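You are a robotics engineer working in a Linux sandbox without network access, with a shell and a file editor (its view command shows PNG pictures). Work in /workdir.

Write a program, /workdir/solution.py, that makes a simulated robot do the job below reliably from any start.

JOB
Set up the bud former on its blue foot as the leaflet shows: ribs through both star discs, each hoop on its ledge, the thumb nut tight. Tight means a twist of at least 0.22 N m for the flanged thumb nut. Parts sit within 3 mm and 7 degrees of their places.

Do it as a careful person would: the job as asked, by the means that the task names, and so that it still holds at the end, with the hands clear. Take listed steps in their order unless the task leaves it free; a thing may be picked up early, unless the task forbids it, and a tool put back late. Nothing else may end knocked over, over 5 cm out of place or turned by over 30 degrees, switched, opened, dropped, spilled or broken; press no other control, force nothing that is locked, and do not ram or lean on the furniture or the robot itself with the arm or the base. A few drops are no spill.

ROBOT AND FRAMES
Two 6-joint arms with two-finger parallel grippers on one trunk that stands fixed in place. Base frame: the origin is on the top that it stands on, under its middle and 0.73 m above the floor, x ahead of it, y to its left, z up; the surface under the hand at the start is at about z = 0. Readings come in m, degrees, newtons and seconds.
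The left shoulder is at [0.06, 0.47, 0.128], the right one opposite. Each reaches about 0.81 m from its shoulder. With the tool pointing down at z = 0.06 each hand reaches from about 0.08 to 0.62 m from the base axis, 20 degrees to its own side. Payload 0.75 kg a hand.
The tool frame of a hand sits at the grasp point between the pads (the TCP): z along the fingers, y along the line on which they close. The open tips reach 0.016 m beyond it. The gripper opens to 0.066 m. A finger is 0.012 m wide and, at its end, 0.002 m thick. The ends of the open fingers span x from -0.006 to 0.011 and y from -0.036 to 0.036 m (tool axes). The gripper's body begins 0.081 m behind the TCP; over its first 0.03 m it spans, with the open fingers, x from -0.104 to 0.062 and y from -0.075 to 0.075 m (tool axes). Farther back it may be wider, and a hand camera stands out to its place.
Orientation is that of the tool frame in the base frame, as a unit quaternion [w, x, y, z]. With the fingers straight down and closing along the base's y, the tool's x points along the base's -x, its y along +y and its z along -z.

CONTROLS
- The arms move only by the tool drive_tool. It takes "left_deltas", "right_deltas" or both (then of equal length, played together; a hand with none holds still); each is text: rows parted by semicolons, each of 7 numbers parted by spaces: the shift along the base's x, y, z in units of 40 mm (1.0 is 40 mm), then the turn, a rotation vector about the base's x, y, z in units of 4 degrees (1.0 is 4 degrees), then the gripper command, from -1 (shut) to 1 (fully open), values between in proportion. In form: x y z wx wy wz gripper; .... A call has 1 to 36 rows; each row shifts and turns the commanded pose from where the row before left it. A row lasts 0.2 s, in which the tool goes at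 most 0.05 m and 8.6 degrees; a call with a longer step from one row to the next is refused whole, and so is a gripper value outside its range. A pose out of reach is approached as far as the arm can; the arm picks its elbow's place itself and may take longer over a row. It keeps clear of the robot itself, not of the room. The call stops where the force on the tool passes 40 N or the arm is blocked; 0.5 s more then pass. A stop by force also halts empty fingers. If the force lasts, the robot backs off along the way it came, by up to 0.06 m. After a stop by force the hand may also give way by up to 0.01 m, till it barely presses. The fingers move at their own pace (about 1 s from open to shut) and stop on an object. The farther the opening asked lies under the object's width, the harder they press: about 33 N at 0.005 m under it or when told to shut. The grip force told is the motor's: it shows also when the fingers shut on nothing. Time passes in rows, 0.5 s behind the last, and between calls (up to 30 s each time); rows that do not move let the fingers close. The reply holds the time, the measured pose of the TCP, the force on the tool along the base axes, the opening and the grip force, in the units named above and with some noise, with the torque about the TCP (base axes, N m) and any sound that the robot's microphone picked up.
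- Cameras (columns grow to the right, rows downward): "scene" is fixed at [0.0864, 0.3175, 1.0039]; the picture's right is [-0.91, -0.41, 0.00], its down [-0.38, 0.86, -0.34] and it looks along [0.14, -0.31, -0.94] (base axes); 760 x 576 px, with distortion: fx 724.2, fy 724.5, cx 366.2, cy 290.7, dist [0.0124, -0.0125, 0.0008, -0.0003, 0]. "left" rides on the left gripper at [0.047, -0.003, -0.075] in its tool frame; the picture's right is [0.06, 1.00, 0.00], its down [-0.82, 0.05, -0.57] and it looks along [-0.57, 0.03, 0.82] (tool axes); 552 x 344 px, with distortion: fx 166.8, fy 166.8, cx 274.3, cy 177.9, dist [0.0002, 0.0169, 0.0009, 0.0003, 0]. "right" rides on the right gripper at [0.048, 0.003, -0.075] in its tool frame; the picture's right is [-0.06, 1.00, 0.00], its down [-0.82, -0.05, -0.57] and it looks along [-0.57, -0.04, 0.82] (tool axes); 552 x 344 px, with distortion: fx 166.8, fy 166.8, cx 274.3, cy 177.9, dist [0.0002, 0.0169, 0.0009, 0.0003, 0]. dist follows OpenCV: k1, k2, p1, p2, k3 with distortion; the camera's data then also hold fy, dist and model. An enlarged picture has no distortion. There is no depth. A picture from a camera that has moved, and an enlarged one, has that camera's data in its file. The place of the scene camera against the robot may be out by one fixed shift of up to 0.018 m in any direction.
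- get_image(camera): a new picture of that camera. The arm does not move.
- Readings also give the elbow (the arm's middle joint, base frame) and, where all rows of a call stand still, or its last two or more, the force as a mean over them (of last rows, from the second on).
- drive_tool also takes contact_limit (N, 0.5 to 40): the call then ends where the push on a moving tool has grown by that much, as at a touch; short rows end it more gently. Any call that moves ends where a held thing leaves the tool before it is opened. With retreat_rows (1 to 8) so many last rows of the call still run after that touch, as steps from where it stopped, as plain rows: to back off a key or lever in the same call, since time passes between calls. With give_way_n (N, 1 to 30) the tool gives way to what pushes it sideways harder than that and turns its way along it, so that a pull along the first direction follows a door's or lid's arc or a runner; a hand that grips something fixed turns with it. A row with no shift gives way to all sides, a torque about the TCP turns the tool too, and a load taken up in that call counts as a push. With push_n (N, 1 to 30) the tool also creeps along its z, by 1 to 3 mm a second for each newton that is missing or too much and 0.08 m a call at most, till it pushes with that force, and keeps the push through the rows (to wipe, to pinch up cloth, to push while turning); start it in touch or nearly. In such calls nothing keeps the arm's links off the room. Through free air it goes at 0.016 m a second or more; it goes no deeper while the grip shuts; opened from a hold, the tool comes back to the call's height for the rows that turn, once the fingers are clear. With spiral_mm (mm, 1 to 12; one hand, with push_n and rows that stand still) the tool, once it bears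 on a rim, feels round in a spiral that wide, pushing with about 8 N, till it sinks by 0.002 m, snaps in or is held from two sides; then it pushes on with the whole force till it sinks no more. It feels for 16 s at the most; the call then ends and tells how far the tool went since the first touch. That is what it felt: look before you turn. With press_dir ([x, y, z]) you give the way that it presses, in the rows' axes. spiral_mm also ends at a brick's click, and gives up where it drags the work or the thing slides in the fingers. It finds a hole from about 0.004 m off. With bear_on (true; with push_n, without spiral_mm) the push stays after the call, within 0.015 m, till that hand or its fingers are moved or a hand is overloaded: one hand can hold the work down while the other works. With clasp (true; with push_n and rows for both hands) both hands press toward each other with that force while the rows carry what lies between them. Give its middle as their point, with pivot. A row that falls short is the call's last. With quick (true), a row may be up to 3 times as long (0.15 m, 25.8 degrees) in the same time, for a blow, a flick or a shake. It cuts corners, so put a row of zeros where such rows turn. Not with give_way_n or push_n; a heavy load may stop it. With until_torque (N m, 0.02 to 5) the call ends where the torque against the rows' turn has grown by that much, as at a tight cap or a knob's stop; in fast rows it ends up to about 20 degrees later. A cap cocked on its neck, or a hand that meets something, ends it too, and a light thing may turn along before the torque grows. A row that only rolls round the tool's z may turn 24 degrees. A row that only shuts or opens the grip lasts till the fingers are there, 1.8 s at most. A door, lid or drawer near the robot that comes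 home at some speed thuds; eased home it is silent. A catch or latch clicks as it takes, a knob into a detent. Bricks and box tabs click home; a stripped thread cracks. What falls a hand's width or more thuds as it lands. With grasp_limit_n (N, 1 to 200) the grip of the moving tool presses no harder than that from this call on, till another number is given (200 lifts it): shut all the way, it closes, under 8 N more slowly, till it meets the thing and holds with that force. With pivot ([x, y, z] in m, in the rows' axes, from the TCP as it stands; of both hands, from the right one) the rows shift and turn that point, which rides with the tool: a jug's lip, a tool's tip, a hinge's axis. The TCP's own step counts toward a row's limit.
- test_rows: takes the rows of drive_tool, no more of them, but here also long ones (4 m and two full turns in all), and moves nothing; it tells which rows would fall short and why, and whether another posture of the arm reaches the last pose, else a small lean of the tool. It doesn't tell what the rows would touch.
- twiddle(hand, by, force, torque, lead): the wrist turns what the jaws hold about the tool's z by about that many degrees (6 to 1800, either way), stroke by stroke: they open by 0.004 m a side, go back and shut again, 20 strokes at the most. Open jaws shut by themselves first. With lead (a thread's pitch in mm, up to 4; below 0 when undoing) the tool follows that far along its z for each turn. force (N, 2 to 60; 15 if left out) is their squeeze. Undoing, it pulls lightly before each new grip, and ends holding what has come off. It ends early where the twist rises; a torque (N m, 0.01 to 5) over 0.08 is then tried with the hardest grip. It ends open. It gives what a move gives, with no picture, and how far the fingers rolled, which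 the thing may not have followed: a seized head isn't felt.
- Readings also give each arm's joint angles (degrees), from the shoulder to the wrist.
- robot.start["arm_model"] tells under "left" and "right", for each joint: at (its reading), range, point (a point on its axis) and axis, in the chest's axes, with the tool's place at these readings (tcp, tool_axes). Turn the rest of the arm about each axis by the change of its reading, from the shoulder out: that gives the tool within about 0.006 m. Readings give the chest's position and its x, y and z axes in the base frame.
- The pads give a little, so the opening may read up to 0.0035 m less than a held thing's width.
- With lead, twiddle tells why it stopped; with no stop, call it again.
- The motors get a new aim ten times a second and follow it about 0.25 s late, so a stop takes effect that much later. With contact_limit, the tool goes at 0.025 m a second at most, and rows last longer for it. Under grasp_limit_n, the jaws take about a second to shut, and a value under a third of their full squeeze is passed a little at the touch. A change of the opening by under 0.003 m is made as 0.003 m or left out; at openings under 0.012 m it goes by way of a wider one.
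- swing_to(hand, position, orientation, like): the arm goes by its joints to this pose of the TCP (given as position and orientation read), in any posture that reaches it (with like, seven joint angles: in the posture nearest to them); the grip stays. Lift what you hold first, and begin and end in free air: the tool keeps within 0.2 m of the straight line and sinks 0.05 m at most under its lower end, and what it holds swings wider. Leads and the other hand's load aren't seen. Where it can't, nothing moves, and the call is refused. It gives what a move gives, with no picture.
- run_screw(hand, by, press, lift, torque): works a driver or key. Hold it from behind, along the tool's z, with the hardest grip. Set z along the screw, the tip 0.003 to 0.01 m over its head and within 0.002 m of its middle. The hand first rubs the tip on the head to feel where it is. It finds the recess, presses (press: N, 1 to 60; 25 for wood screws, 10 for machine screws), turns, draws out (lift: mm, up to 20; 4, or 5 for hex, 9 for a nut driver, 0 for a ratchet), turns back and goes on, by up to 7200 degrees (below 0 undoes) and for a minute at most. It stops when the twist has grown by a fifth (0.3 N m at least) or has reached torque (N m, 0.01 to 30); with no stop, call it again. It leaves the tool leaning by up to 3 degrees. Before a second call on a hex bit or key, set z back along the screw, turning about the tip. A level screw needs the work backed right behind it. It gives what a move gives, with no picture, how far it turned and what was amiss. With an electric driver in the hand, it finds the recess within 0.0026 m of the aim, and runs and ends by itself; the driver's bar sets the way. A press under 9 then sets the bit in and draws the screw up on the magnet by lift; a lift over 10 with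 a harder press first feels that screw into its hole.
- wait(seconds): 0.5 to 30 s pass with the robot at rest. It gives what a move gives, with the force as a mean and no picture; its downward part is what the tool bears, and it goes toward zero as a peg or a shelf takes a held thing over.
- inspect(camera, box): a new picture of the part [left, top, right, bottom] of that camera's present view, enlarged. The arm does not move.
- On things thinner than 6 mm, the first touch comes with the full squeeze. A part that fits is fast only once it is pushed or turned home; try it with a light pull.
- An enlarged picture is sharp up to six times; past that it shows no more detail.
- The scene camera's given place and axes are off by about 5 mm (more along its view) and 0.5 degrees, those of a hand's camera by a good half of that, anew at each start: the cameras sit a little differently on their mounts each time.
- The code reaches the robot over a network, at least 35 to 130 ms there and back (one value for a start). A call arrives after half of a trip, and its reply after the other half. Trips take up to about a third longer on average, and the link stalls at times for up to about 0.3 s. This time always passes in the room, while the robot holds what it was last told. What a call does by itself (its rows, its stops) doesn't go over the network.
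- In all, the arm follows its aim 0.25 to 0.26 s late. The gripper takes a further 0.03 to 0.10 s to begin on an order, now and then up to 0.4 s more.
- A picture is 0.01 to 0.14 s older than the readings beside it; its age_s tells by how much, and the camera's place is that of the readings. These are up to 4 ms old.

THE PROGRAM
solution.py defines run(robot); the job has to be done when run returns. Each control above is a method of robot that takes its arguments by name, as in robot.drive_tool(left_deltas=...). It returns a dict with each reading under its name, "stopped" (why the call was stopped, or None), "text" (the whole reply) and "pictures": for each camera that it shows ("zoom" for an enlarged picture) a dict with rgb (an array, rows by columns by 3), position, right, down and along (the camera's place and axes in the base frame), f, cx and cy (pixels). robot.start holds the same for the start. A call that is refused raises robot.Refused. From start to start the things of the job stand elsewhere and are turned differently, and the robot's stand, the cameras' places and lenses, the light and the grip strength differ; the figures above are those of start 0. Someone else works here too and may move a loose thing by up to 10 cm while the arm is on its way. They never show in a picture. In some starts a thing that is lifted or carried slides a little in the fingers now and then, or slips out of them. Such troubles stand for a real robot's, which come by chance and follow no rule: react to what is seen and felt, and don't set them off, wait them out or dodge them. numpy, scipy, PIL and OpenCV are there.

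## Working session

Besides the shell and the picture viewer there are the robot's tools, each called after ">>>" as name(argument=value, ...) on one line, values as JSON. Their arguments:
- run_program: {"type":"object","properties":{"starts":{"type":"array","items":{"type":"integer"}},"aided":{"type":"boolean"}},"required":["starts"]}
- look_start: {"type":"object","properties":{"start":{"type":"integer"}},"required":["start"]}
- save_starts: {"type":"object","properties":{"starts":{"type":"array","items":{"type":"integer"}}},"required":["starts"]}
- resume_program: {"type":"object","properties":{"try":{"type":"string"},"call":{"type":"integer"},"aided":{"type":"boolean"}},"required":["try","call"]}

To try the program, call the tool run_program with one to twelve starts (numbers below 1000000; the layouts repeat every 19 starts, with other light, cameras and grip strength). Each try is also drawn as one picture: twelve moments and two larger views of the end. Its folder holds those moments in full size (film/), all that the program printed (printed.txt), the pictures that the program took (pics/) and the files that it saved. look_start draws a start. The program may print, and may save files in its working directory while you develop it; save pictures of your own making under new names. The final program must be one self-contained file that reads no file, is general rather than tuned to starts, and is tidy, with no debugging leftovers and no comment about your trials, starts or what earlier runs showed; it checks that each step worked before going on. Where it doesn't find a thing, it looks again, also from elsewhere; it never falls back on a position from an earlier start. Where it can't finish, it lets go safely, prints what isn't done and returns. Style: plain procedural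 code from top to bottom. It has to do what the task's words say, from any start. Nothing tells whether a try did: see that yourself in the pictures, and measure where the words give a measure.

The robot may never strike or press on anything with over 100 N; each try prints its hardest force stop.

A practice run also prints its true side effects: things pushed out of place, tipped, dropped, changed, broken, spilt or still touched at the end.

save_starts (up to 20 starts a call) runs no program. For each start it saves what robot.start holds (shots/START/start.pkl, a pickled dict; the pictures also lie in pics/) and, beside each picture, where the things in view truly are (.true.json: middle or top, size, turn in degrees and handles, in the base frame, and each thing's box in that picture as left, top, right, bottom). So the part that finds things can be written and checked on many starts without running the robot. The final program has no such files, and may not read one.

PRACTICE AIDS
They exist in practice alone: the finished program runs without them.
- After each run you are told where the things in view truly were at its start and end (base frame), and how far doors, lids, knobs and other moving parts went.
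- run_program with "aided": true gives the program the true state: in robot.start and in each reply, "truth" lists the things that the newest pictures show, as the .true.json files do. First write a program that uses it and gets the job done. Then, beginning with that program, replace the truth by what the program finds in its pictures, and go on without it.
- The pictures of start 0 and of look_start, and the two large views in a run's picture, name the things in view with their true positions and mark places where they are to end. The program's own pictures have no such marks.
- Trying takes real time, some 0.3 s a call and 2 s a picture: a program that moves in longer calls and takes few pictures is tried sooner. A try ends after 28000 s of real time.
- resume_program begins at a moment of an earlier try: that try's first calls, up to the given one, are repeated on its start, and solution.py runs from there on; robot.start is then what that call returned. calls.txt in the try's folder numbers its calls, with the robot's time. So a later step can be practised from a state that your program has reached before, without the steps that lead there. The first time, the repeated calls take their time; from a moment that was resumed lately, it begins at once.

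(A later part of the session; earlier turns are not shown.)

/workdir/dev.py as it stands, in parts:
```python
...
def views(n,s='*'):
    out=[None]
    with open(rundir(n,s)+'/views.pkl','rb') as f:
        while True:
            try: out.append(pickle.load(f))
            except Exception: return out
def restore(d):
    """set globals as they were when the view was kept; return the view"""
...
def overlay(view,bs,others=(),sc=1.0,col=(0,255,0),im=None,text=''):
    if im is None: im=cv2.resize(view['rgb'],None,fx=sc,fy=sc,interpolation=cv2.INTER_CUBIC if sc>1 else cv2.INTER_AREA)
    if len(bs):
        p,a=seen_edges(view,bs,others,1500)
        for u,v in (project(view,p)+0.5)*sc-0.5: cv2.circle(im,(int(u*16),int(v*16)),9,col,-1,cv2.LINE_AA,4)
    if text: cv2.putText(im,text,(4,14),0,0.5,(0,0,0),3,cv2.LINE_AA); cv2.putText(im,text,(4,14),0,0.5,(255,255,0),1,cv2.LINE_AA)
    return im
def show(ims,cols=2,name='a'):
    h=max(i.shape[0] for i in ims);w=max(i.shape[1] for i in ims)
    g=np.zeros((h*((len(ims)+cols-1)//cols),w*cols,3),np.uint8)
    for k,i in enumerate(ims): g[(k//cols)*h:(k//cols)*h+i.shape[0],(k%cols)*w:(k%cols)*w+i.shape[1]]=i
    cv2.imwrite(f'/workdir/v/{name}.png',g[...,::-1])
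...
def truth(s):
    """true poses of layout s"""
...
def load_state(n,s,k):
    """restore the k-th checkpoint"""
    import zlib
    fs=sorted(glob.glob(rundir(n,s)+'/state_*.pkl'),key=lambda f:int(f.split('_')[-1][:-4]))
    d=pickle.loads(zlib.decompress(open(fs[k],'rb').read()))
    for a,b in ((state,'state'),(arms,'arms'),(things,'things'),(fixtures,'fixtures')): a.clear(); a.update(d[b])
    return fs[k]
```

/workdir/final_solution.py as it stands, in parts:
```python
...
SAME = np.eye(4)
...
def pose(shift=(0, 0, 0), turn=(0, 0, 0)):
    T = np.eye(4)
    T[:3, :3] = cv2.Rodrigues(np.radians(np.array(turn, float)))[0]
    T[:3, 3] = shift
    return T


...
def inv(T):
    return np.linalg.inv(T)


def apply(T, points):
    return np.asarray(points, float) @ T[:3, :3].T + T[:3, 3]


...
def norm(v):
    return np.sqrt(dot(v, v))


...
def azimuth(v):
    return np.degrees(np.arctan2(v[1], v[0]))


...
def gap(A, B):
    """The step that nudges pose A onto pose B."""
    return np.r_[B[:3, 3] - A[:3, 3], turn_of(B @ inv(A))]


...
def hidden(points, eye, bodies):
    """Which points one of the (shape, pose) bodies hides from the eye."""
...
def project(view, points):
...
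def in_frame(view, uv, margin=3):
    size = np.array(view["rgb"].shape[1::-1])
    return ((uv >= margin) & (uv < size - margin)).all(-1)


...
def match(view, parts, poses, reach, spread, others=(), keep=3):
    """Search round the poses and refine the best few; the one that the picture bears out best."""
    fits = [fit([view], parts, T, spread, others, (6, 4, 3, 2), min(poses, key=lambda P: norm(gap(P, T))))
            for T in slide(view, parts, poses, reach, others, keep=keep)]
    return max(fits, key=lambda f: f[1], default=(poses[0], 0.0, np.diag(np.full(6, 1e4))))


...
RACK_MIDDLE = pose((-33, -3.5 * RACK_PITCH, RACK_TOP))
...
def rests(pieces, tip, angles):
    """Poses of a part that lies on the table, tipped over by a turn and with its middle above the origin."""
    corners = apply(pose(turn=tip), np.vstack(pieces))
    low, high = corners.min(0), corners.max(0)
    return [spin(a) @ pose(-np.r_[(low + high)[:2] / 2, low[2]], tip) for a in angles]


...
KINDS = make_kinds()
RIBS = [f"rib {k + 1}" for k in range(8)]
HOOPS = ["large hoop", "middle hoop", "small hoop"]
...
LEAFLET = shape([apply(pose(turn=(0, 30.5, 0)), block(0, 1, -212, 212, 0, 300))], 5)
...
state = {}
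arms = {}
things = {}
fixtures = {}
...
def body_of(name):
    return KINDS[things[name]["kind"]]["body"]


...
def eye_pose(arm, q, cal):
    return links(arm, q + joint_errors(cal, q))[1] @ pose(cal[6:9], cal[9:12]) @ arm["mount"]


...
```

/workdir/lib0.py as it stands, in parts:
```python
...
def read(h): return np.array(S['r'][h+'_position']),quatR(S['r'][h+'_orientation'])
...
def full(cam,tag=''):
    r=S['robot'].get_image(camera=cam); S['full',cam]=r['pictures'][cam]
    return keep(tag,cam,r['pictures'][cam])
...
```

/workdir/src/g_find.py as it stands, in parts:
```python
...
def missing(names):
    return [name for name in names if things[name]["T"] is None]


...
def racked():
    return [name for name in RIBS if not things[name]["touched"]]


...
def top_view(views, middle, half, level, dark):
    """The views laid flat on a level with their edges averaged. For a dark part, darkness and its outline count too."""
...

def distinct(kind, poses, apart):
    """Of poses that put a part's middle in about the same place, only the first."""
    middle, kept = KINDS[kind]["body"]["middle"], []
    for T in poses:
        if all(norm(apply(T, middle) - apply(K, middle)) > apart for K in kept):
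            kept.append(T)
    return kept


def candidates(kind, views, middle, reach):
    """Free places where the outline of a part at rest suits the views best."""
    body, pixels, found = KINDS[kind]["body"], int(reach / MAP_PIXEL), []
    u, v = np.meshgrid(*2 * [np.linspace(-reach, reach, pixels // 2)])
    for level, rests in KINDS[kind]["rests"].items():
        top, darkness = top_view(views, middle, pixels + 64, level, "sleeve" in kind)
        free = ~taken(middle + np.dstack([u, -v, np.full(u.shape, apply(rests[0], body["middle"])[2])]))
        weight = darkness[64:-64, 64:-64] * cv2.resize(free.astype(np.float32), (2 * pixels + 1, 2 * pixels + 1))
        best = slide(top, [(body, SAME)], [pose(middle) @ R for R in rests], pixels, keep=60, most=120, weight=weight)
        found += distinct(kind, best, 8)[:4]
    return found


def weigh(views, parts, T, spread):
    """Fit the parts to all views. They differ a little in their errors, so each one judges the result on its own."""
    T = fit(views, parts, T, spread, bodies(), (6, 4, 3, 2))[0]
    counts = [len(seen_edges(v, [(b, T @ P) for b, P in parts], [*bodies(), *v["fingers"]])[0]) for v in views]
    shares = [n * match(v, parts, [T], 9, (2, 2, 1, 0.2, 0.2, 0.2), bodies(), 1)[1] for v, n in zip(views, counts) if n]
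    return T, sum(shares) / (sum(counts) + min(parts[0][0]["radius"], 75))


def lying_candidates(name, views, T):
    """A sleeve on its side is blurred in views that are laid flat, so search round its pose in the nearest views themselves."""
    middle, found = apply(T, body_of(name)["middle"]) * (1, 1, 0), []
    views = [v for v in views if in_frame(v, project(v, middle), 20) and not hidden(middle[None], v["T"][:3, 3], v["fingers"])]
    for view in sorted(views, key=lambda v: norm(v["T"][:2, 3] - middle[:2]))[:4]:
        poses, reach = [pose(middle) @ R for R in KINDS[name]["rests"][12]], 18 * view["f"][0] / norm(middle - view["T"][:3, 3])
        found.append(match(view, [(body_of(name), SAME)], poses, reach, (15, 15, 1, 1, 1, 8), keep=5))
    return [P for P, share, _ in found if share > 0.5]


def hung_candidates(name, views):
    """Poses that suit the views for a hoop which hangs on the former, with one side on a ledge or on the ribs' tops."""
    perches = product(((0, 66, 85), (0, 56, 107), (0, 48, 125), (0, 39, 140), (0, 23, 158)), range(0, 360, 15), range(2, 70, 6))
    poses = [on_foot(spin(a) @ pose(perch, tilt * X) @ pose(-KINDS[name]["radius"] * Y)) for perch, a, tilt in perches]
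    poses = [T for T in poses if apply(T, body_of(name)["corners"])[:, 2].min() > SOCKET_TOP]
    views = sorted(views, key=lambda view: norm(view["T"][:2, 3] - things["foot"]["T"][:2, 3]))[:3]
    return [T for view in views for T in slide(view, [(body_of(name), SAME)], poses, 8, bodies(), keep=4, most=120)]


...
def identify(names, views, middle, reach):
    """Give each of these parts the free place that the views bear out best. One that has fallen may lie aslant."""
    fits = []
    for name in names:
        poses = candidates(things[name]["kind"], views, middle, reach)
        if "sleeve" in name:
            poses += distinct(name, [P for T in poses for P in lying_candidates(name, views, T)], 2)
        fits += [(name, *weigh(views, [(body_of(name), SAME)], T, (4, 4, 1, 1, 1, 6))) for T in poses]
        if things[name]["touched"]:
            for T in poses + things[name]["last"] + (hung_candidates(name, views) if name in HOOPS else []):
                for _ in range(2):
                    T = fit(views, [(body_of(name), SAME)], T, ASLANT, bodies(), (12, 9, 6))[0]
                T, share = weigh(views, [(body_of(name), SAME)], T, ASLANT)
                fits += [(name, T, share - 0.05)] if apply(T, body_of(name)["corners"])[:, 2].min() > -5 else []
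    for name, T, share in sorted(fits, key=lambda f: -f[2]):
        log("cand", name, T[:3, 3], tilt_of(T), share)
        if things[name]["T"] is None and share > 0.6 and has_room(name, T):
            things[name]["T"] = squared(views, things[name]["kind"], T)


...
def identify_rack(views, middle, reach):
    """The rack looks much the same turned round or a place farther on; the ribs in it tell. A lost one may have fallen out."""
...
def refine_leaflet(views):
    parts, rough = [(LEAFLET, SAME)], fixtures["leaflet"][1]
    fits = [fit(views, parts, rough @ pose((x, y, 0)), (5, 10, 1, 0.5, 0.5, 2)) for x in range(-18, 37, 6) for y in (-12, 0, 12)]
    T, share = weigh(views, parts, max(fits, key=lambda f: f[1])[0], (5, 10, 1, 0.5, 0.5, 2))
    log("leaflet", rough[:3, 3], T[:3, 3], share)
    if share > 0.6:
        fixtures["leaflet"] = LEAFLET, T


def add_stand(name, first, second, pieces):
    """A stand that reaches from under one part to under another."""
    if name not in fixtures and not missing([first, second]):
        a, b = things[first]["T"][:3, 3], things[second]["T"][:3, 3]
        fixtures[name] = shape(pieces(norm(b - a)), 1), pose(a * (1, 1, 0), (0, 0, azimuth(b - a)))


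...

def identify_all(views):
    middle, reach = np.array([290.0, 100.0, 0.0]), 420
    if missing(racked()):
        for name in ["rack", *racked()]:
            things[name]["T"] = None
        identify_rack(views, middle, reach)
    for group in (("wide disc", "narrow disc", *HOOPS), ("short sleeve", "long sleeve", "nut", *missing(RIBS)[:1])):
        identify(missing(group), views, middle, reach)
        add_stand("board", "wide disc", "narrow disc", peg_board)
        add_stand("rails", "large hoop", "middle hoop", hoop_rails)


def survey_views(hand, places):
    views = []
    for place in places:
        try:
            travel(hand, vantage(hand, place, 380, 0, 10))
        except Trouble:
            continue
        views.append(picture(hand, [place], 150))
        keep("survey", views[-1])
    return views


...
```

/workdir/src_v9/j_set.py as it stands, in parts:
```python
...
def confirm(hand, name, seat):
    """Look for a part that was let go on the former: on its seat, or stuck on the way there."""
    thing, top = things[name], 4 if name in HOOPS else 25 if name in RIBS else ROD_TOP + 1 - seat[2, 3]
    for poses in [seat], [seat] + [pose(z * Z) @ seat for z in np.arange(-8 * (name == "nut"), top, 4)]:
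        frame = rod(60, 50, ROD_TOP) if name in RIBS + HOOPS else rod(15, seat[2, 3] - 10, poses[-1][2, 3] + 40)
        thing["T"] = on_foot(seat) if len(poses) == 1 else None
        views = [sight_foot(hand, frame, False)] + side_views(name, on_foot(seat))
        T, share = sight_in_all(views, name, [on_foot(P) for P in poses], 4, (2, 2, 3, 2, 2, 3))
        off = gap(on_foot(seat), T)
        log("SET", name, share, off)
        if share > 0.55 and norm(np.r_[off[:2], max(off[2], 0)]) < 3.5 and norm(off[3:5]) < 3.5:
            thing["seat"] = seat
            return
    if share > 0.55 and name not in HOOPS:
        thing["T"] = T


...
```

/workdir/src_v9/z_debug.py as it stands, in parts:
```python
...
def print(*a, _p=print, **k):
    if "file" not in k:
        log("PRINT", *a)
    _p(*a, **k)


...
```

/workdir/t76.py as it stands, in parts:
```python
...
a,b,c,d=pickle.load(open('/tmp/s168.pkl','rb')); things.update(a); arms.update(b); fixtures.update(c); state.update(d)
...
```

View /workdir/v/a.png

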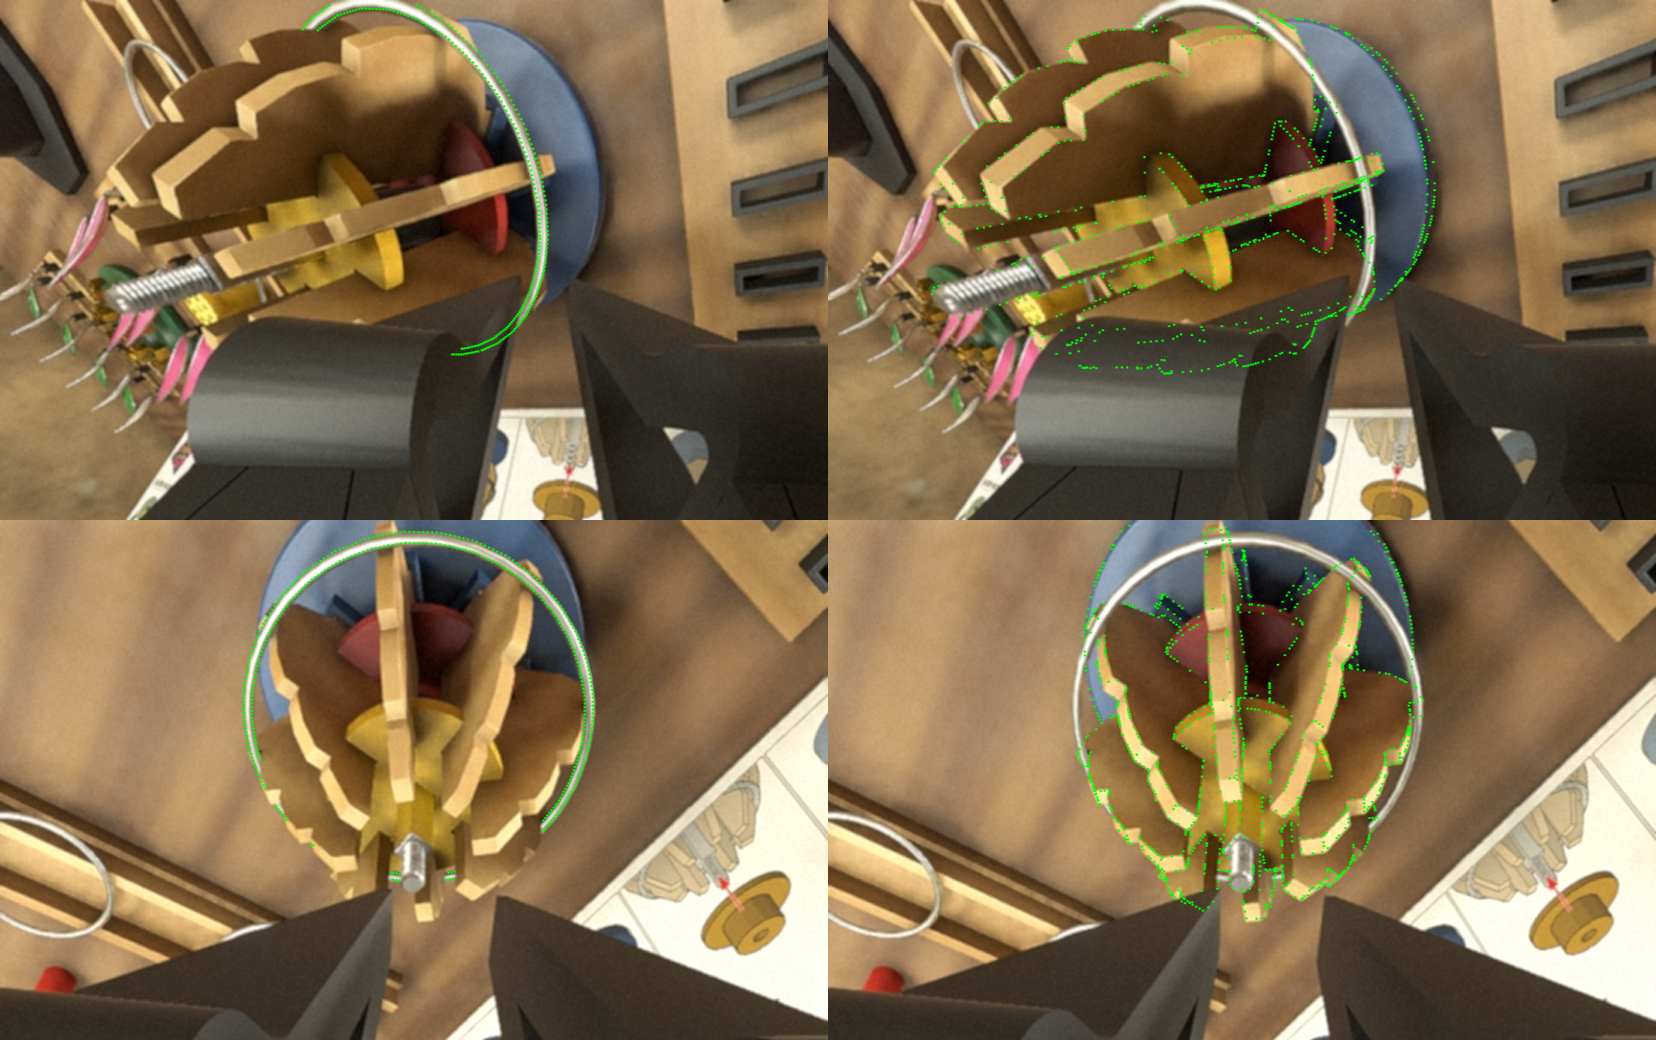

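```bash
cd /workdir && python3 - <<'EOF'
s=open('src/j_set.py').read()
old='''        if share > 0.55 and norm(np.r_[off[:2], max(off[2], 0)]) < 3.5 and norm(off[3:5]) < 3.5:'''
new='''        if share > 0.55 and norm(off[:2]) < 4.5 and off[2] < (6 if name in HOOPS else 3.5) and norm(off[3:5]) < 3.5:'''
assert old in s
open('src/j_set.py','w').write(s.replace(old,new))
EOF
cat > t94.py <<'EOF'
from dev import *
for arg in sys.argv[1:]:
    r,s=arg.split(':'); load_state(int(r),s,0); V=views(int(r),s); t=state['readings']['clock']
    ids=[i for i,d in enumerate(V) if d and d['tag']=='survey' and d['readings']['clock']<=t+.2][:12]
    vs=[restore(V[i]) for i in ids]; rough=V[ids[0]]['fixtures']['leaflet']
    load_state(int(r),s,0)
    for v in vs: v['T']=eye_pose(arms[v['camera']],v['q'],arms[v['camera']]['cal'])
    for n in things:
        if n!='foot': things[n]['T']=None
    fixtures.pop('board',None); fixtures.pop('rails',None); fixtures['leaflet']=LEAFLET,rough
    C=[];R=[];L=[]
    def log(*a):
        if a[0]=='cand': C.append((a[1],a[2],a[4]))
        if a[0]=='rack': R.append(a[1])
        if a[0]=='leaflet': L.append(a[3])
    sys.modules["dev"].log=log
    t0=time.time(); refine_leaflet(vs); identify_all(vs); out=[]; tr=truth(int(s))
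    for n in things:
        if n in RIBS or n in('foot','rack'): continue
        if things[n]['T'] is None: out.append('!!'+n); continue
        e=norm(apply(things[n]['T'],body_of(n)['middle'])-apply(tr[n],body_of(n)['middle']))
        good=[c[2] for c in C if c[0]==n and norm(c[1]-things[n]['T'][:3,3])<12]; bad=[c[2] for c in C if c[0]==n and norm(c[1]-things[n]['T'][:3,3])>=12]
        out.append('%s%.0fmm:%.2f/%.2f'%('' if e<8 else '!!',e,max(good,default=0),max(bad,default=0)))
    print(arg,'%.0fs'%(time.time()-t0),'leaf %.2f'%L[0],*out,'rack',None if missing(['rack']) else norm(gap(things['rack']['T'],tr['rack'])).round(1),'%.2f..%.2f'%(R[0][2:10].min(),R[0][2:10].max()),flush=True)
EOF
export OMP_NUM_THREADS=1 OPENBLAS_NUM_THREADS=1
(python3 t94.py 37:159 37:162 37:164 37:165 30:152 30:153 30:154 > t94a.txt 2>&1 &) ; timeout 560 python3 t94.py 37:173 37:176 37:182 37:185 30:155 30:156 30:161; sleep 15; cat t94a.txt
```

```text
37:173 31s leaf 0.70 4mm:0.90/0.64 1mm:0.90/0.63 3mm:0.89/0.53 4mm:0.86/0.57 1mm:0.87/0.46 1mm:0.90/0.50 1mm:0.89/0.53 1mm:0.89/0.55 rack 3.5 0.65..0.77
37:176 30s leaf 0.75 4mm:0.91/0.66 6mm:0.83/0.64 6mm:0.86/0.56 !!9mm:0.83/0.55 3mm:0.86/0.41 6mm:0.90/0.56 1mm:0.93/0.52 6mm:0.85/0.69 rack 4.0 0.57..0.76
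37:182 29s leaf 0.74 3mm:0.90/0.75 3mm:0.89/0.67 5mm:0.89/0.54 3mm:0.88/0.61 5mm:0.83/0.47 6mm:0.85/0.53 5mm:0.83/0.54 3mm:0.90/0.68 rack 4.2 0.66..0.80
37:185 25s leaf 0.73 4mm:0.86/0.77 3mm:0.73/0.71 3mm:0.72/0.54 1mm:0.85/0.47 5mm:0.88/0.47 4mm:0.88/0.43 5mm:0.92/0.50 5mm:0.90/0.61 rack 1.2 0.61..0.76
30:155 28s leaf 0.68 3mm:0.92/0.72 2mm:0.86/0.61 2mm:0.83/0.53 4mm:0.86/0.54 5mm:0.82/0.51 6mm:0.88/0.62 4mm:0.79/0.50 4mm:0.89/0.60 rack 1.5 0.67..0.75
30:156 28s leaf 0.76 5mm:0.87/0.77 4mm:0.88/0.48 5mm:0.86/0.56 4mm:0.86/0.56 3mm:0.83/0.45 2mm:0.87/0.55 2mm:0.87/0.54 5mm:0.89/0.44 rack 3.6 0.66..0.78
30:161 27s leaf 0.71 4mm:0.94/0.73 3mm:0.89/0.64 3mm:0.88/0.51 3mm:0.83/0.56 1mm:0.84/0.51 1mm:0.90/0.59 1mm:0.86/0.55 3mm:0.94/0.72 rack 1.7 0.61..0.82
37:159 28s leaf 0.69 3mm:0.77/0.75 3mm:0.89/0.57 3mm:0.83/0.57 2mm:0.83/0.51 3mm:0.81/0.49 4mm:0.81/0.52 3mm:0.80/0.57 2mm:0.91/0.67 rack 2.8 0.61..0.72
37:162 30s leaf 0.73 5mm:0.92/0.80 5mm:0.92/0.69 5mm:0.82/0.55 7mm:0.85/0.52 2mm:0.77/0.49 3mm:0.76/0.54 1mm:0.77/0.44 6mm:0.85/0.64 rack 4.6 0.58..0.75
37:164 29s leaf 0.82 3mm:0.93/0.69 3mm:0.88/0.52 4mm:0.88/0.54 3mm:0.83/0.59 2mm:0.89/0.47 3mm:0.88/0.49 2mm:0.91/0.58 3mm:0.83/0.54 rack 3.0 0.54..0.76
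37:165 37s leaf 0.72 8mm:0.92/0.67 7mm:0.95/0.58 6mm:0.87/0.49 8mm:0.82/0.51 !!9mm:0.82/0.48 7mm:0.80/0.49 !!9mm:0.81/0.60 7mm:0.90/0.68 rack None 0.21..0.34
30:152 27s leaf 0.74 4mm:0.92/0.85 3mm:0.83/0.54 4mm:0.86/0.58 4mm:0.84/0.51 6mm:0.79/0.42 6mm:0.86/0.59 6mm:0.80/0.59 5mm:0.87/0.86 rack 4.3 0.62..0.79
30:153 32s leaf 0.78 2mm:0.94/0.62 2mm:0.85/0.56 1mm:0.87/0.50 2mm:0.83/0.51 3mm:0.90/0.46 4mm:0.91/0.53 3mm:0.93/0.51 3mm:0.92/0.74 rack 1.5 0.60..0.76
30:154 30s leaf 0.80 5mm:0.90/0.49 3mm:0.92/0.59 4mm:0.87/0.54 5mm:0.87/0.53 2mm:0.81/0.50 3mm:0.88/0.50 2mm:0.82/0.59 3mm:0.90/0.88 rack 4.1 0.65..0.77
```

```bash
cd /workdir && grep -E " rack |MISSING|leaflet" runs/037_start165/log.txt | cut -c1-170; grep -E "cand (long|short)" runs/037_start185/log.txt | head -6| cut -c1-150; grep -E " cal " runs/037_start165/log.txt | grep -v pic | awk 'NR==7||NR==14' | cut -c1-250; cat > t95.py <<'EOF'
from dev import *
r,s=37,'165'
load_state(int(r),s,0); V=views(int(r),s); t=state['readings']['clock']
ids=[i for i,d in enumerate(V) if d and d['tag']=='survey' and d['readings']['clock']<=t+.2][:12]
vs=[restore(V[i]) for i in ids]; rough=V[ids[0]]['fixtures']['leaflet']
load_state(int(r),s,0)
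for v in vs: v['T']=eye_pose(arms[v['camera']],v['q'],arms[v['camera']]['cal'])
R=things['rack']['T']
for n in things:
    if n!='foot': things[n]['T']=None
fixtures.pop('board',None); fixtures.pop('rails',None)
print('true',(R@inv(RACK_MIDDLE))[:3,3],azimuth(R[:3,1]))
middle=np.array([290.,100,0])
for T in candidates('rack',vs,middle,420): print((T@inv(RACK_MIDDLE))[:3,3],azimuth(T[:3,1]))
top,_=top_view(vs,middle,400,18,False)
im=np.uint8(np.clip(top['maps'].max(0)*500,0,255))[...,None].repeat(3,2)
top['rgb']=im; top['fingers']=[]
show([overlay(top,[(body_of('rack'),R)],(),1.3)],1)
EOF
python3 t95.py
```

```text
   0.0    0 leaflet [517.84 -95.07   7.37] 0.89
 156.4  186 leaflet [507.84 -95.07   0.  ] [521.15 -83.42   0.45] 0.5
 156.4  227 rack [0.17 0.19 0.22 0.27 0.23 0.23 0.21 0.34 0.22 0.22 0.23 0.19] 3 [422.08 208.84  12.08] 163.67
 246.4  363 rack [0.2  0.21 0.29 0.32 0.28 0.24 0.2  0.28 0.3  0.22 0.29 0.14] 3 [422.3  209.73  11.83] 164.17
 332.7  456 rack [0.21 0.29 0.73 0.64 0.74 0.77 0.82 0.69 0.67 0.66 0.5  0.51] 2 [225.82 171.3   12.95] -7.46
 332.7  456 MISSING []
 155.1  237 cand short sleeve [158.77 316.8   -0.3 ] 0.73 0.86
 155.1  237 cand short sleeve [292.05 318.99   0.34] 0.49 0.77
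 155.1  237 cand long sleeve [291.87 324.75   1.11] 3.26 0.73
 155.1  237 cand long sleeve [159.03 316.62  -0.29] 1.58 0.71
 155.1  237 cand short sleeve [293.41 343.05   0.05] 0.3 0.52
 155.1  237 cand long sleeve [62.5  10.3  -0.09] 0.24 0.43
  50.9   61 cal right 7 [305.77 -20.12   0.6 ] [-0.    0.03  0.43 -0.12  0.08  0.05] [-0.11 -0.17 -0.26  4.08  1.9  -4.03 -0.55 -3.07 -6.31  0.25  0.06 -0.03  0.17  0.23 -0.14  0.1 ]
 124.0  146 cal left 14 [313.21 -28.15  -0.3 ] [ 0.01  0.17 -0.04  0.29  0.03  0.1 ] [-0.11 -1.06  1.42 -0.49  0.03  0.75  1.56  3.3   1.23  0.01  0.38 -0.    0.13 -0.13  0.39 -0.17]
true [346.5  122.23   1.15] -7.460555195169706
[311.25 274.98  -0.  ] 164.0
[356.24 262.48  -0.  ] 164.0
[287.5  282.48  -0.  ] 164.0
[331.25 269.98  -0.  ] 164.0
```

View /workdir/v/a.png

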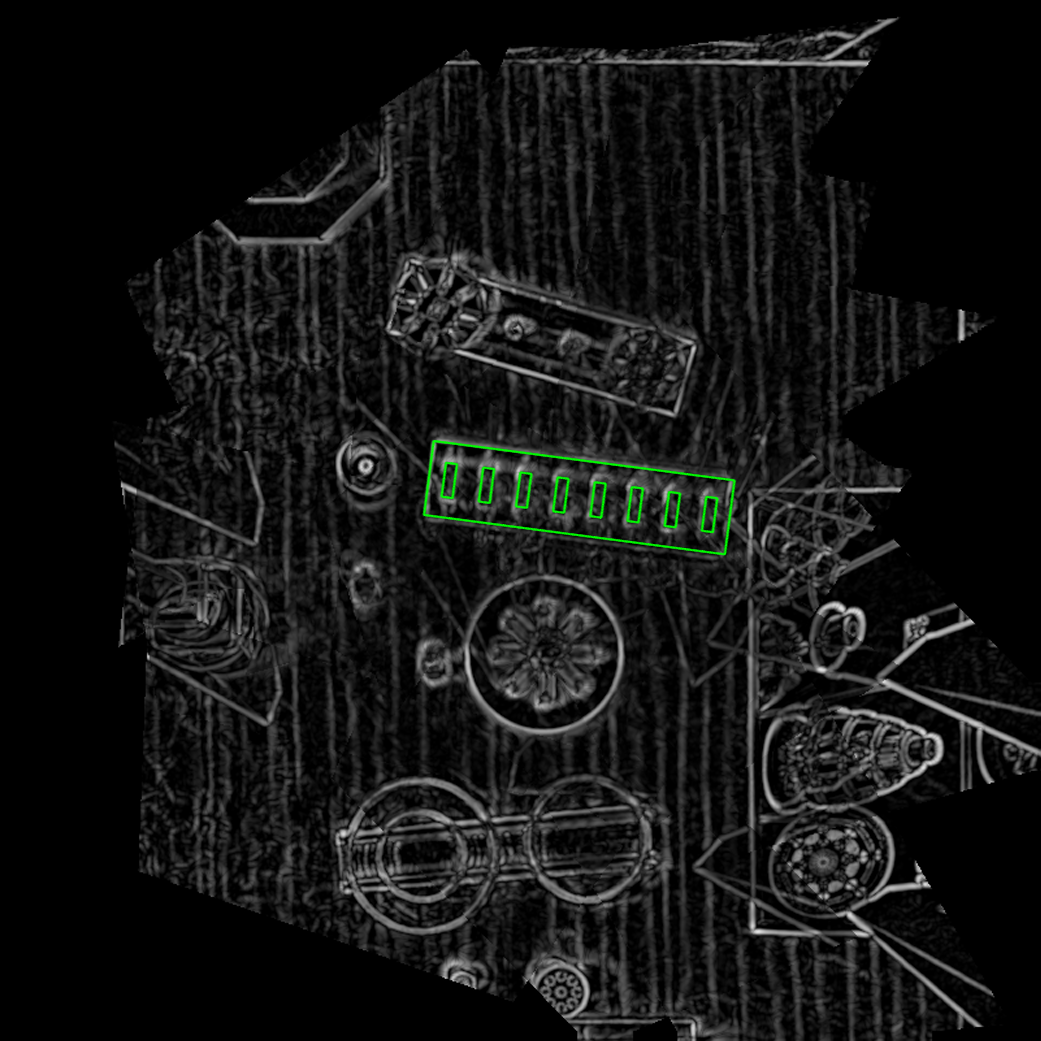

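```bash
cd /workdir && python3 - <<'EOF'
s=open('src/g_find.py').read()
old=s[s.index('def identify_all'):s.index('def survey_views')]
new='''def identify_all(views):
    """The plainest parts come first, so that their places and their stands are ruled out for the others."""
    middle, reach = np.array([290.0, 100.0, 0.0]), 420
    identify(missing(["wide disc", "narrow disc", *HOOPS]), views, middle, reach)
    add_stand("board", "wide disc", "narrow disc", peg_board)
    add_stand("rails", "large hoop", "middle hoop", hoop_rails)
    if missing(racked()):
        for name in ["rack", *racked()]:
            things[name]["T"] = None
        identify_rack(views, middle, reach)
    identify(missing(["short sleeve", "long sleeve", "nut"]) + missing(RIBS)[:1], views, middle, reach)


'''
s=s.replace(old,new)
s=s.replace('''np.full(u.shape, apply(rests[0], body["middle"])[2])]))''','''np.full(u.shape, 0.85 * apply(rests[0], body["middle"])[2])]))''')
s=s.replace('''pixels, keep=60, most=120, weight=weight)
        found += distinct(kind, best, 8)[:4]
''','''pixels, keep=200, most=120, weight=weight)
        found += distinct(kind, distinct(kind, best, 8, 4) + distinct(kind, best, 60, 3), 1)
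''')
old=s[s.index('def distinct'):s.index('def candidates')]
new='''def distinct(kind, poses, apart, most=np.inf):
    """Of poses that put a part's middle in about the same place, only the first."""
    middle, kept = KINDS[kind]["body"]["middle"], []
    for T in poses:
        if len(kept) < most and all(norm(apply(T, middle) - apply(K, middle)) > apart for K in kept):
            kept.append(T)
    return kept


'''
s=s.replace(old,new)
open('src/g_find.py','w').write(s)
EOF
cat > t96.py <<'EOF'
from dev import *
r,s=37,'185'
load_state(int(r),s,0); V=views(int(r),s); t=state['readings']['clock']
ids=[i for i,d in enumerate(V) if d and d['tag']=='survey' and d['readings']['clock']<=t+.2][:12]
vs=[restore(V[i]) for i in ids]
load_state(int(r),s,0)
for v in vs: v['T']=eye_pose(arms[v['camera']],v['q'],arms[v['camera']]['cal'])
for n in ('short sleeve','long sleeve'): things[n]['T']=None
for n in ('short sleeve','long sleeve'):
  print([apply(T,body_of(n)['middle']).round() for T in candidates(n,vs,np.array([290.,100,0]),420)])
  for p in ((292,325),(292,321),(292,318),(159,317)):
    T,sh=weigh(vs,[(body_of(n),SAME)],pose((*p,0)),(4,4,1,1,1,6)); print(n,p,T[:3,3],round(sh,2))
ims=[]
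c=np.array([292,323,26.])
for v in vs:
    uv=project(v,c)
    if in_frame(v,uv[None],5)[0]:
        h=60; pad=cv2.copyMakeBorder(v['rgb'],h,h,h,h,cv2.BORDER_CONSTANT); u,w=int(uv[0]),int(uv[1])
        ims.append(cv2.resize(pad[w:w+2*h,u:u+2*h],None,fx=2.5,fy=2.5,interpolation=cv2.INTER_CUBIC))
show(ims,4)
EOF
export OMP_NUM_THREADS=1 OPENBLAS_NUM_THREADS=1
python3 t96.py | sed 's/array//g'; python3 t94.py 37:165 37:185
```

```text
[([159., 316.,  18.]), ([294., 320.,  18.]), ([291., 341.,  18.]), ([322.,  22.,  18.]), ([54., -9., 12.]), ([ 341., -320.,   12.]), ([291., 326.,  12.]), ([50., 35., 12.])]
short sleeve (292, 325) [292.41 325.03   0.21] 0.77
short sleeve (292, 321) [292.01 319.02   0.36] 0.77
short sleeve (292, 318) [292.08 319.02   0.35] 0.77
short sleeve (159, 317) [158.77 316.8   -0.3 ] 0.86
[([159., 316.,  26.]), ([291., 322.,  26.]), ([ 518., -158.,   26.]), ([289., 344.,  26.]), ([522., 515.,  12.]), ([374., 516.,  12.]), ([295., 517.,  12.]), ([329., 517.,  12.])]
long sleeve (292, 325) [292.66 325.11  -0.5 ] 0.85
long sleeve (292, 321) [291.95 324.78   1.11] 0.75
long sleeve (292, 318) [290.45 321.46  -0.33] 0.86
long sleeve (159, 317) [159.04 316.63  -0.3 ] 0.71
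37:165 30s leaf 0.72 8mm:0.92/0.67 7mm:0.95/0.57 6mm:0.87/0.49 8mm:0.82/0.51 !!9mm:0.82/0.48 7mm:0.80/0.49 !!9mm:0.81/0.60 7mm:0.90/0.68 rack 7.4 0.66..0.79
37:185 25s leaf 0.73 4mm:0.86/0.77 3mm:0.73/0.71 3mm:0.72/0.54 1mm:0.85/0.47 5mm:0.88/0.47 4mm:0.88/0.43 5mm:0.92/0.50 5mm:0.90/0.61 rack 1.2 0.61..0.76
```

View /workdir/v/a.png

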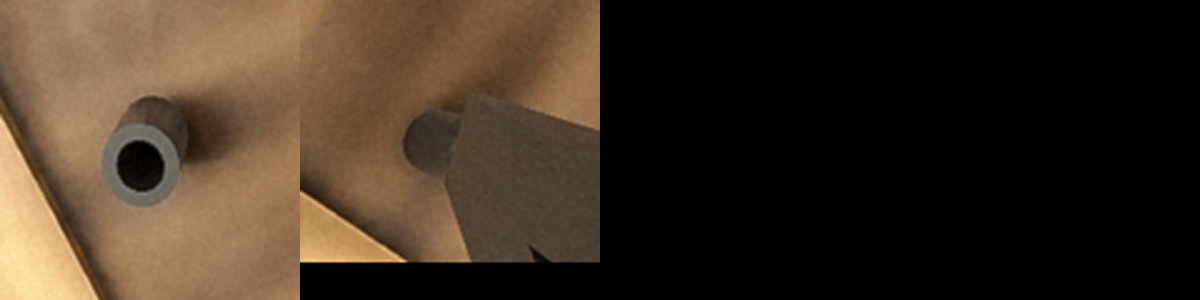

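```bash
cd /workdir && python3 - <<'EOF'
s=open('src/g_find.py').read()
a=s.index('def lying_candidates'); b=s.index('def hung_candidates')
s=s[:a]+'''def sleeve_candidates(name, views, T):
    """A sleeve is blurred in views that are laid flat, so search round its pose in the nearest views themselves."""
    middle, found = apply(T, body_of(name)["middle"]) * (1, 1, 0), []
    views = [v for v in views if in_frame(v, project(v, middle), 20) and not hidden(middle[None], v["T"][:3, 3], v["fingers"])]
    for view, rests in product(sorted(views, key=lambda v: norm(v["T"][:2, 3] - middle[:2]))[:4], KINDS[name]["rests"].values()):
        reach = 18 * view["f"][0] / norm(middle - view["T"][:3, 3])
        found.append(match(view, [(body_of(name), SAME)], [pose(middle) @ R for R in rests], reach, (15, 15, 1, 1, 1, 8), keep=5))
    return [P for P, share, _ in sorted(found, key=lambda f: -f[1]) if share > 0.5]


'''+s[b:]
s=s.replace('lying_candidates','sleeve_candidates')
open('src/g_find.py','w').write(s)
EOF
export OMP_NUM_THREADS=1 OPENBLAS_NUM_THREADS=1
(python3 t94.py 37:159 37:162 37:164 37:165 30:152 30:153 30:154 30:168 30:170 28:121 29:140 33:157 33:158 > t94a.txt 2>&1 &) ; timeout 570 python3 t94.py 37:173 37:176 37:182 37:185 30:155 30:156 30:161 33:160 33:163 33:166 33:167 33:169 33:171; sleep 5; cat t94a.txt
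```

```text
37:173 36s leaf 0.70 4mm:0.90/0.68 1mm:0.90/0.64 3mm:0.89/0.53 4mm:0.86/0.57 1mm:0.87/0.46 1mm:0.90/0.50 1mm:0.89/0.53 1mm:0.89/0.55 rack 3.5 0.65..0.77
37:176 35s leaf 0.75 4mm:0.91/0.67 6mm:0.83/0.64 6mm:0.86/0.56 !!9mm:0.82/0.55 3mm:0.86/0.41 6mm:0.90/0.56 1mm:0.93/0.52 6mm:0.85/0.69 rack 4.0 0.57..0.76
37:182 33s leaf 0.74 3mm:0.90/0.75 3mm:0.89/0.67 5mm:0.89/0.54 3mm:0.88/0.61 5mm:0.83/0.47 6mm:0.85/0.53 5mm:0.83/0.54 3mm:0.90/0.68 rack 4.2 0.66..0.80
37:185 28s leaf 0.73 4mm:0.86/0.79 3mm:0.73/0.71 3mm:0.72/0.54 1mm:0.85/0.47 5mm:0.88/0.47 4mm:0.88/0.43 5mm:0.92/0.50 5mm:0.90/0.61 rack 1.2 0.61..0.76
30:155 35s leaf 0.68 4mm:0.93/0.73 2mm:0.86/0.61 2mm:0.82/0.53 4mm:0.86/0.53 5mm:0.82/0.51 6mm:0.88/0.62 4mm:0.79/0.50 4mm:0.89/0.60 rack 1.5 0.67..0.75
30:156 35s leaf 0.76 5mm:0.87/0.77 4mm:0.90/0.64 5mm:0.86/0.56 4mm:0.86/0.56 3mm:0.83/0.45 2mm:0.87/0.55 2mm:0.87/0.54 5mm:0.89/0.47 rack 3.6 0.66..0.78
30:161 30s leaf 0.71 4mm:0.94/0.74 3mm:0.89/0.69 3mm:0.87/0.49 3mm:0.79/0.56 1mm:0.84/0.51 1mm:0.90/0.59 1mm:0.86/0.55 3mm:0.94/0.72 rack 1.7 0.61..0.82
33:160 32s leaf 0.70 3mm:0.92/0.82 3mm:0.88/0.58 3mm:0.87/0.53 4mm:0.86/0.51 4mm:0.83/0.45 5mm:0.90/0.57 4mm:0.88/0.50 3mm:0.91/0.66 rack 3.6 0.69..0.76
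33:163 37s leaf 0.63 2mm:0.85/0.76 3mm:0.90/0.70 4mm:0.89/0.52 3mm:0.87/0.59 4mm:0.89/0.47 5mm:0.87/0.53 5mm:0.92/0.53 1mm:0.89/0.65 rack 3.7 0.23..0.82
33:166 31s leaf 0.80 5mm:0.87/0.80 2mm:0.85/0.70 4mm:0.86/0.49 1mm:0.79/0.51 2mm:0.89/0.46 1mm:0.91/0.52 2mm:0.92/0.53 3mm:0.93/0.61 rack 7.1 0.61..0.71
33:167 35s leaf 0.72 3mm:0.93/0.80 2mm:0.72/0.64 1mm:0.84/0.48 4mm:0.84/0.51 4mm:0.82/0.51 5mm:0.82/0.53 4mm:0.80/0.52 2mm:0.86/0.65 rack 2.0 0.62..0.74
33:169 36s leaf 0.79 !!8mm:0.90/0.76 4mm:0.88/0.65 5mm:0.85/0.53 6mm:0.83/0.52 3mm:0.90/0.46 4mm:0.91/0.49 3mm:0.89/0.52 4mm:0.85/0.59 rack 5.1 0.67..0.75
33:171 34s leaf 0.80 5mm:0.96/0.86 4mm:0.83/0.68 4mm:0.88/0.55 5mm:0.85/0.53 7mm:0.77/0.45 6mm:0.83/0.56 6mm:0.78/0.56 7mm:0.88/0.52 rack 5.4 0.62..0.77
37:159 33s leaf 0.69 3mm:0.77/0.81 3mm:0.89/0.57 3mm:0.83/0.57 2mm:0.83/0.51 3mm:0.81/0.49 4mm:0.81/0.52 3mm:0.80/0.57 2mm:0.91/0.67 rack 2.8 0.61..0.72
37:162 34s leaf 0.73 5mm:0.92/0.80 5mm:0.92/0.67 5mm:0.78/0.55 7mm:0.85/0.50 2mm:0.77/0.49 3mm:0.76/0.54 1mm:0.77/0.42 6mm:0.85/0.64 rack 4.6 0.58..0.75
37:164 33s leaf 0.82 3mm:0.93/0.73 3mm:0.89/0.56 4mm:0.88/0.54 3mm:0.83/0.59 2mm:0.89/0.47 3mm:0.88/0.49 2mm:0.91/0.58 3mm:0.83/0.54 rack 3.0 0.54..0.76
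37:165 36s leaf 0.72 8mm:0.93/0.72 7mm:0.96/0.61 6mm:0.87/0.49 8mm:0.82/0.51 !!9mm:0.82/0.48 7mm:0.80/0.49 !!9mm:0.81/0.60 7mm:0.90/0.68 rack 7.4 0.66..0.79
30:152 35s leaf 0.74 4mm:0.92/0.85 3mm:0.83/0.56 4mm:0.86/0.58 4mm:0.84/0.51 6mm:0.79/0.42 6mm:0.86/0.59 6mm:0.80/0.59 5mm:0.87/0.86 rack 4.3 0.62..0.79
30:153 39s leaf 0.78 2mm:0.94/0.62 2mm:0.85/0.62 1mm:0.87/0.50 2mm:0.83/0.51 3mm:0.90/0.46 4mm:0.91/0.53 3mm:0.93/0.51 3mm:0.92/0.74 rack 1.5 0.60..0.76
30:154 36s leaf 0.80 6mm:0.91/0.83 3mm:0.92/0.65 4mm:0.86/0.54 5mm:0.87/0.53 2mm:0.81/0.50 3mm:0.88/0.50 2mm:0.82/0.59 3mm:0.90/0.88 rack 4.1 0.65..0.77
30:168 31s leaf 0.66 3mm:0.96/0.70 6mm:0.91/0.52 5mm:0.84/0.49 5mm:0.74/0.53 1mm:0.86/0.51 2mm:0.91/0.56 1mm:0.89/0.56 2mm:0.92/0.78 rack 4.3 0.61..0.79
30:170 32s leaf 0.68 !!10mm:0.92/0.61 !!10mm:0.79/0.62 !!10mm:0.88/0.54 !!10mm:0.85/0.59 !!9mm:0.86/0.51 !!10mm:0.89/0.51 !!9mm:0.92/0.59 !!10mm:0.82/0.57 rack 8.8 0.66..0.78
28:121 32s leaf 0.68 3mm:0.77/0.78 3mm:0.88/0.47 3mm:0.83/0.57 2mm:0.82/0.49 2mm:0.85/0.50 2mm:0.87/0.54 2mm:0.85/0.56 1mm:0.88/0.61 rack 1.5 0.59..0.79
29:140 33s leaf 0.68 8mm:0.66/0.80 3mm:0.91/0.48 3mm:0.83/0.50 3mm:0.83/0.48 3mm:0.83/0.49 3mm:0.83/0.53 4mm:0.82/0.53 2mm:0.86/0.59 rack 2.4 0.64..0.73
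33:157 38s leaf 0.77 4mm:0.95/0.79 7mm:0.90/0.75 7mm:0.85/0.56 !!8mm:0.83/0.53 3mm:0.83/0.51 7mm:0.85/0.58 3mm:0.81/0.58 6mm:0.82/0.72 rack 4.7 0.59..0.80
```

```bash
cd /workdir && sed -i 's/T, (4, 4, 1, 1, 1, 6))) for T in poses\]/T, (4, 4, 1, 0.3, 0.3, 6))) for T in poses]/; s/reach, (15, 15, 1, 1, 1, 8), keep=5))/reach, (15, 15, 1, 0.3, 0.3, 8), keep=5))/' src/g_find.py && grep -n "0.3, 0.3" src/g_find.py | cut -c1-140
export OMP_NUM_THREADS=1 OPENBLAS_NUM_THREADS=1
(python3 t94.py 37:159 37:165 30:152 30:170 28:121 29:140 33:157 37:164 > t94a.txt 2>&1 &) ; timeout 570 python3 t94.py 37:185 33:167 33:171 37:176 30:168 30:161 33:163 37:162; sleep 5; cat t94a.txt
```

```text
120:        found.append(match(view, [(body_of(name), SAME)], [pose(middle) @ R for R in rests], reach, (15, 15, 1, 0.3, 0.3, 8), keep=5))
148:        fits += [(name, *weigh(views, [(body_of(name), SAME)], T, (4, 4, 1, 0.3, 0.3, 6))) for T in poses]
176:    fits = [fit(views, parts, T, (4, 4, 1, 0.3, 0.3, 2), bodies(), (6, 4, 3, 2)) for T in poses]
37:185 26s leaf 0.73 4mm:0.87/0.79 3mm:0.86/0.66 3mm:0.73/0.54 1mm:0.84/0.47 4mm:0.88/0.46 4mm:0.89/0.43 5mm:0.92/0.50 4mm:0.89/0.62 rack 1.2 0.61..0.76
33:167 33s leaf 0.72 3mm:0.93/0.77 2mm:0.85/0.65 1mm:0.84/0.48 4mm:0.84/0.51 4mm:0.82/0.52 5mm:0.80/0.53 4mm:0.80/0.56 2mm:0.85/0.65 rack 2.0 0.62..0.74
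33:171 33s leaf 0.80 5mm:0.96/0.86 4mm:0.81/0.69 4mm:0.88/0.56 5mm:0.85/0.53 7mm:0.77/0.47 6mm:0.84/0.58 6mm:0.73/0.56 7mm:0.88/0.51 rack 5.4 0.62..0.77
37:176 33s leaf 0.75 4mm:0.91/0.66 6mm:0.83/0.63 6mm:0.86/0.56 !!9mm:0.82/0.54 3mm:0.87/0.41 6mm:0.91/0.56 2mm:0.93/0.52 6mm:0.85/0.69 rack 4.0 0.57..0.76
30:168 27s leaf 0.66 3mm:0.96/0.73 6mm:0.91/0.52 5mm:0.84/0.49 5mm:0.74/0.53 1mm:0.85/0.51 2mm:0.93/0.56 1mm:0.89/0.57 2mm:0.92/0.77 rack 4.3 0.61..0.79
30:161 25s leaf 0.71 4mm:0.94/0.73 3mm:0.89/0.68 3mm:0.87/0.49 3mm:0.79/0.56 1mm:0.83/0.52 1mm:0.90/0.60 1mm:0.85/0.55 3mm:0.94/0.73 rack 1.7 0.61..0.82
33:163 31s leaf 0.63 2mm:0.85/0.77 3mm:0.90/0.70 4mm:0.89/0.53 3mm:0.87/0.59 4mm:0.89/0.46 6mm:0.88/0.53 5mm:0.92/0.52 1mm:0.89/0.65 rack 3.7 0.23..0.82
37:162 30s leaf 0.73 5mm:0.91/0.81 5mm:0.92/0.64 5mm:0.79/0.55 7mm:0.85/0.50 2mm:0.75/0.48 4mm:0.82/0.54 1mm:0.77/0.44 6mm:0.85/0.65 rack 4.6 0.58..0.75
37:159 32s leaf 0.69 3mm:0.77/0.81 3mm:0.89/0.57 3mm:0.83/0.57 2mm:0.83/0.51 3mm:0.81/0.43 4mm:0.81/0.53 3mm:0.80/0.57 2mm:0.91/0.68 rack 2.8 0.61..0.72
37:165 35s leaf 0.72 8mm:0.93/0.68 7mm:0.96/0.61 6mm:0.86/0.50 8mm:0.82/0.51 !!8mm:0.82/0.47 7mm:0.79/0.50 !!9mm:0.81/0.60 7mm:0.90/0.68 rack 7.4 0.66..0.79
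30:152 32s leaf 0.74 4mm:0.92/0.86 3mm:0.83/0.58 4mm:0.86/0.58 4mm:0.84/0.51 6mm:0.78/0.42 5mm:0.87/0.59 6mm:0.82/0.60 5mm:0.87/0.86 rack 4.3 0.62..0.79
30:170 29s leaf 0.68 !!10mm:0.92/0.72 !!9mm:0.79/0.63 !!10mm:0.88/0.54 !!10mm:0.85/0.59 !!9mm:0.86/0.52 !!10mm:0.90/0.51 !!9mm:0.92/0.59 !!10mm:0.82/0.57 rack 8.8 0.66..0.78
28:121 26s leaf 0.68 3mm:0.77/0.77 2mm:0.86/0.47 3mm:0.83/0.57 2mm:0.81/0.49 2mm:0.87/0.50 2mm:0.87/0.53 2mm:0.85/0.56 1mm:0.87/0.61 rack 1.5 0.59..0.79
29:140 26s leaf 0.68 8mm:0.66/0.79 3mm:0.91/0.47 3mm:0.83/0.50 3mm:0.83/0.48 3mm:0.83/0.49 3mm:0.84/0.53 3mm:0.82/0.53 2mm:0.86/0.59 rack 2.4 0.64..0.73
33:157 31s leaf 0.77 4mm:0.95/0.79 7mm:0.90/0.72 7mm:0.85/0.55 !!8mm:0.83/0.53 3mm:0.82/0.49 7mm:0.84/0.57 3mm:0.80/0.57 6mm:0.82/0.72 rack 4.7 0.59..0.80
37:164 28s leaf 0.82 3mm:0.94/0.74 3mm:0.89/0.58 4mm:0.88/0.55 3mm:0.83/0.59 2mm:0.89/0.47 3mm:0.88/0.49 2mm:0.91/0.58 3mm:0.83/0.54 rack 3.0 0.54..0.76
```

```bash
cd /workdir && python3 - <<'EOF'
s=open('src/g_find.py').read()
old='''    if share > 0.6:
        fixtures["leaflet"] = LEAFLET, T'''
assert old in s
s=s.replace(old,old.replace('0.6','0.5'))
old='''    for name, T, share in sorted(fits, key=lambda f: -f[2]):'''
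assert old in s
s=s.replace(old,'''    for name, T, share in sorted(fits, key=lambda f: 0.05 * (f[1][2, 2] < -0.5) - f[2]):''')
s=s.replace('''"""Give each of these parts the free place that the views bear out best. One that has fallen may lie aslant."""''','''"""Give each part the free place that the views bear out best, in doubt right side up. A fallen one may lie aslant."""''')
open('src/g_find.py','w').write(s)
EOF
export OMP_NUM_THREADS=1 OPENBLAS_NUM_THREADS=1; (timeout 500 python3 t88.py > t88b.txt 2>&1 &); python3 t94.py 30:152 37:173; ./build.sh; cp -r src src_v10; sleep 200; cut -c1-200 t88b.txt | tail -30
```

```text
30:152 29s leaf 0.74 4mm:0.92/0.86 3mm:0.83/0.58 4mm:0.86/0.58 4mm:0.84/0.51 6mm:0.78/0.42 5mm:0.87/0.59 6mm:0.82/0.60 5mm:0.87/0.86 rack 4.3 0.62..0.79
37:173 31s leaf 0.70 4mm:0.91/0.68 2mm:0.90/0.55 3mm:0.89/0.54 4mm:0.86/0.57 1mm:0.87/0.46 1mm:0.90/0.52 1mm:0.89/0.54 1mm:0.89/0.55 rack 3.5 0.65..0.77
0 171 middle hoop (array([338., -28., 119.]), 23) (332, -25, 118) 23s []
Traceback (most recent call last):
  File "/workdir/t88.py", line 17, in <module>
    if T is None or sys.argv[1]=='n': continue
                    ~~~~~~~~^^^
IndexError: list index out of range
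```

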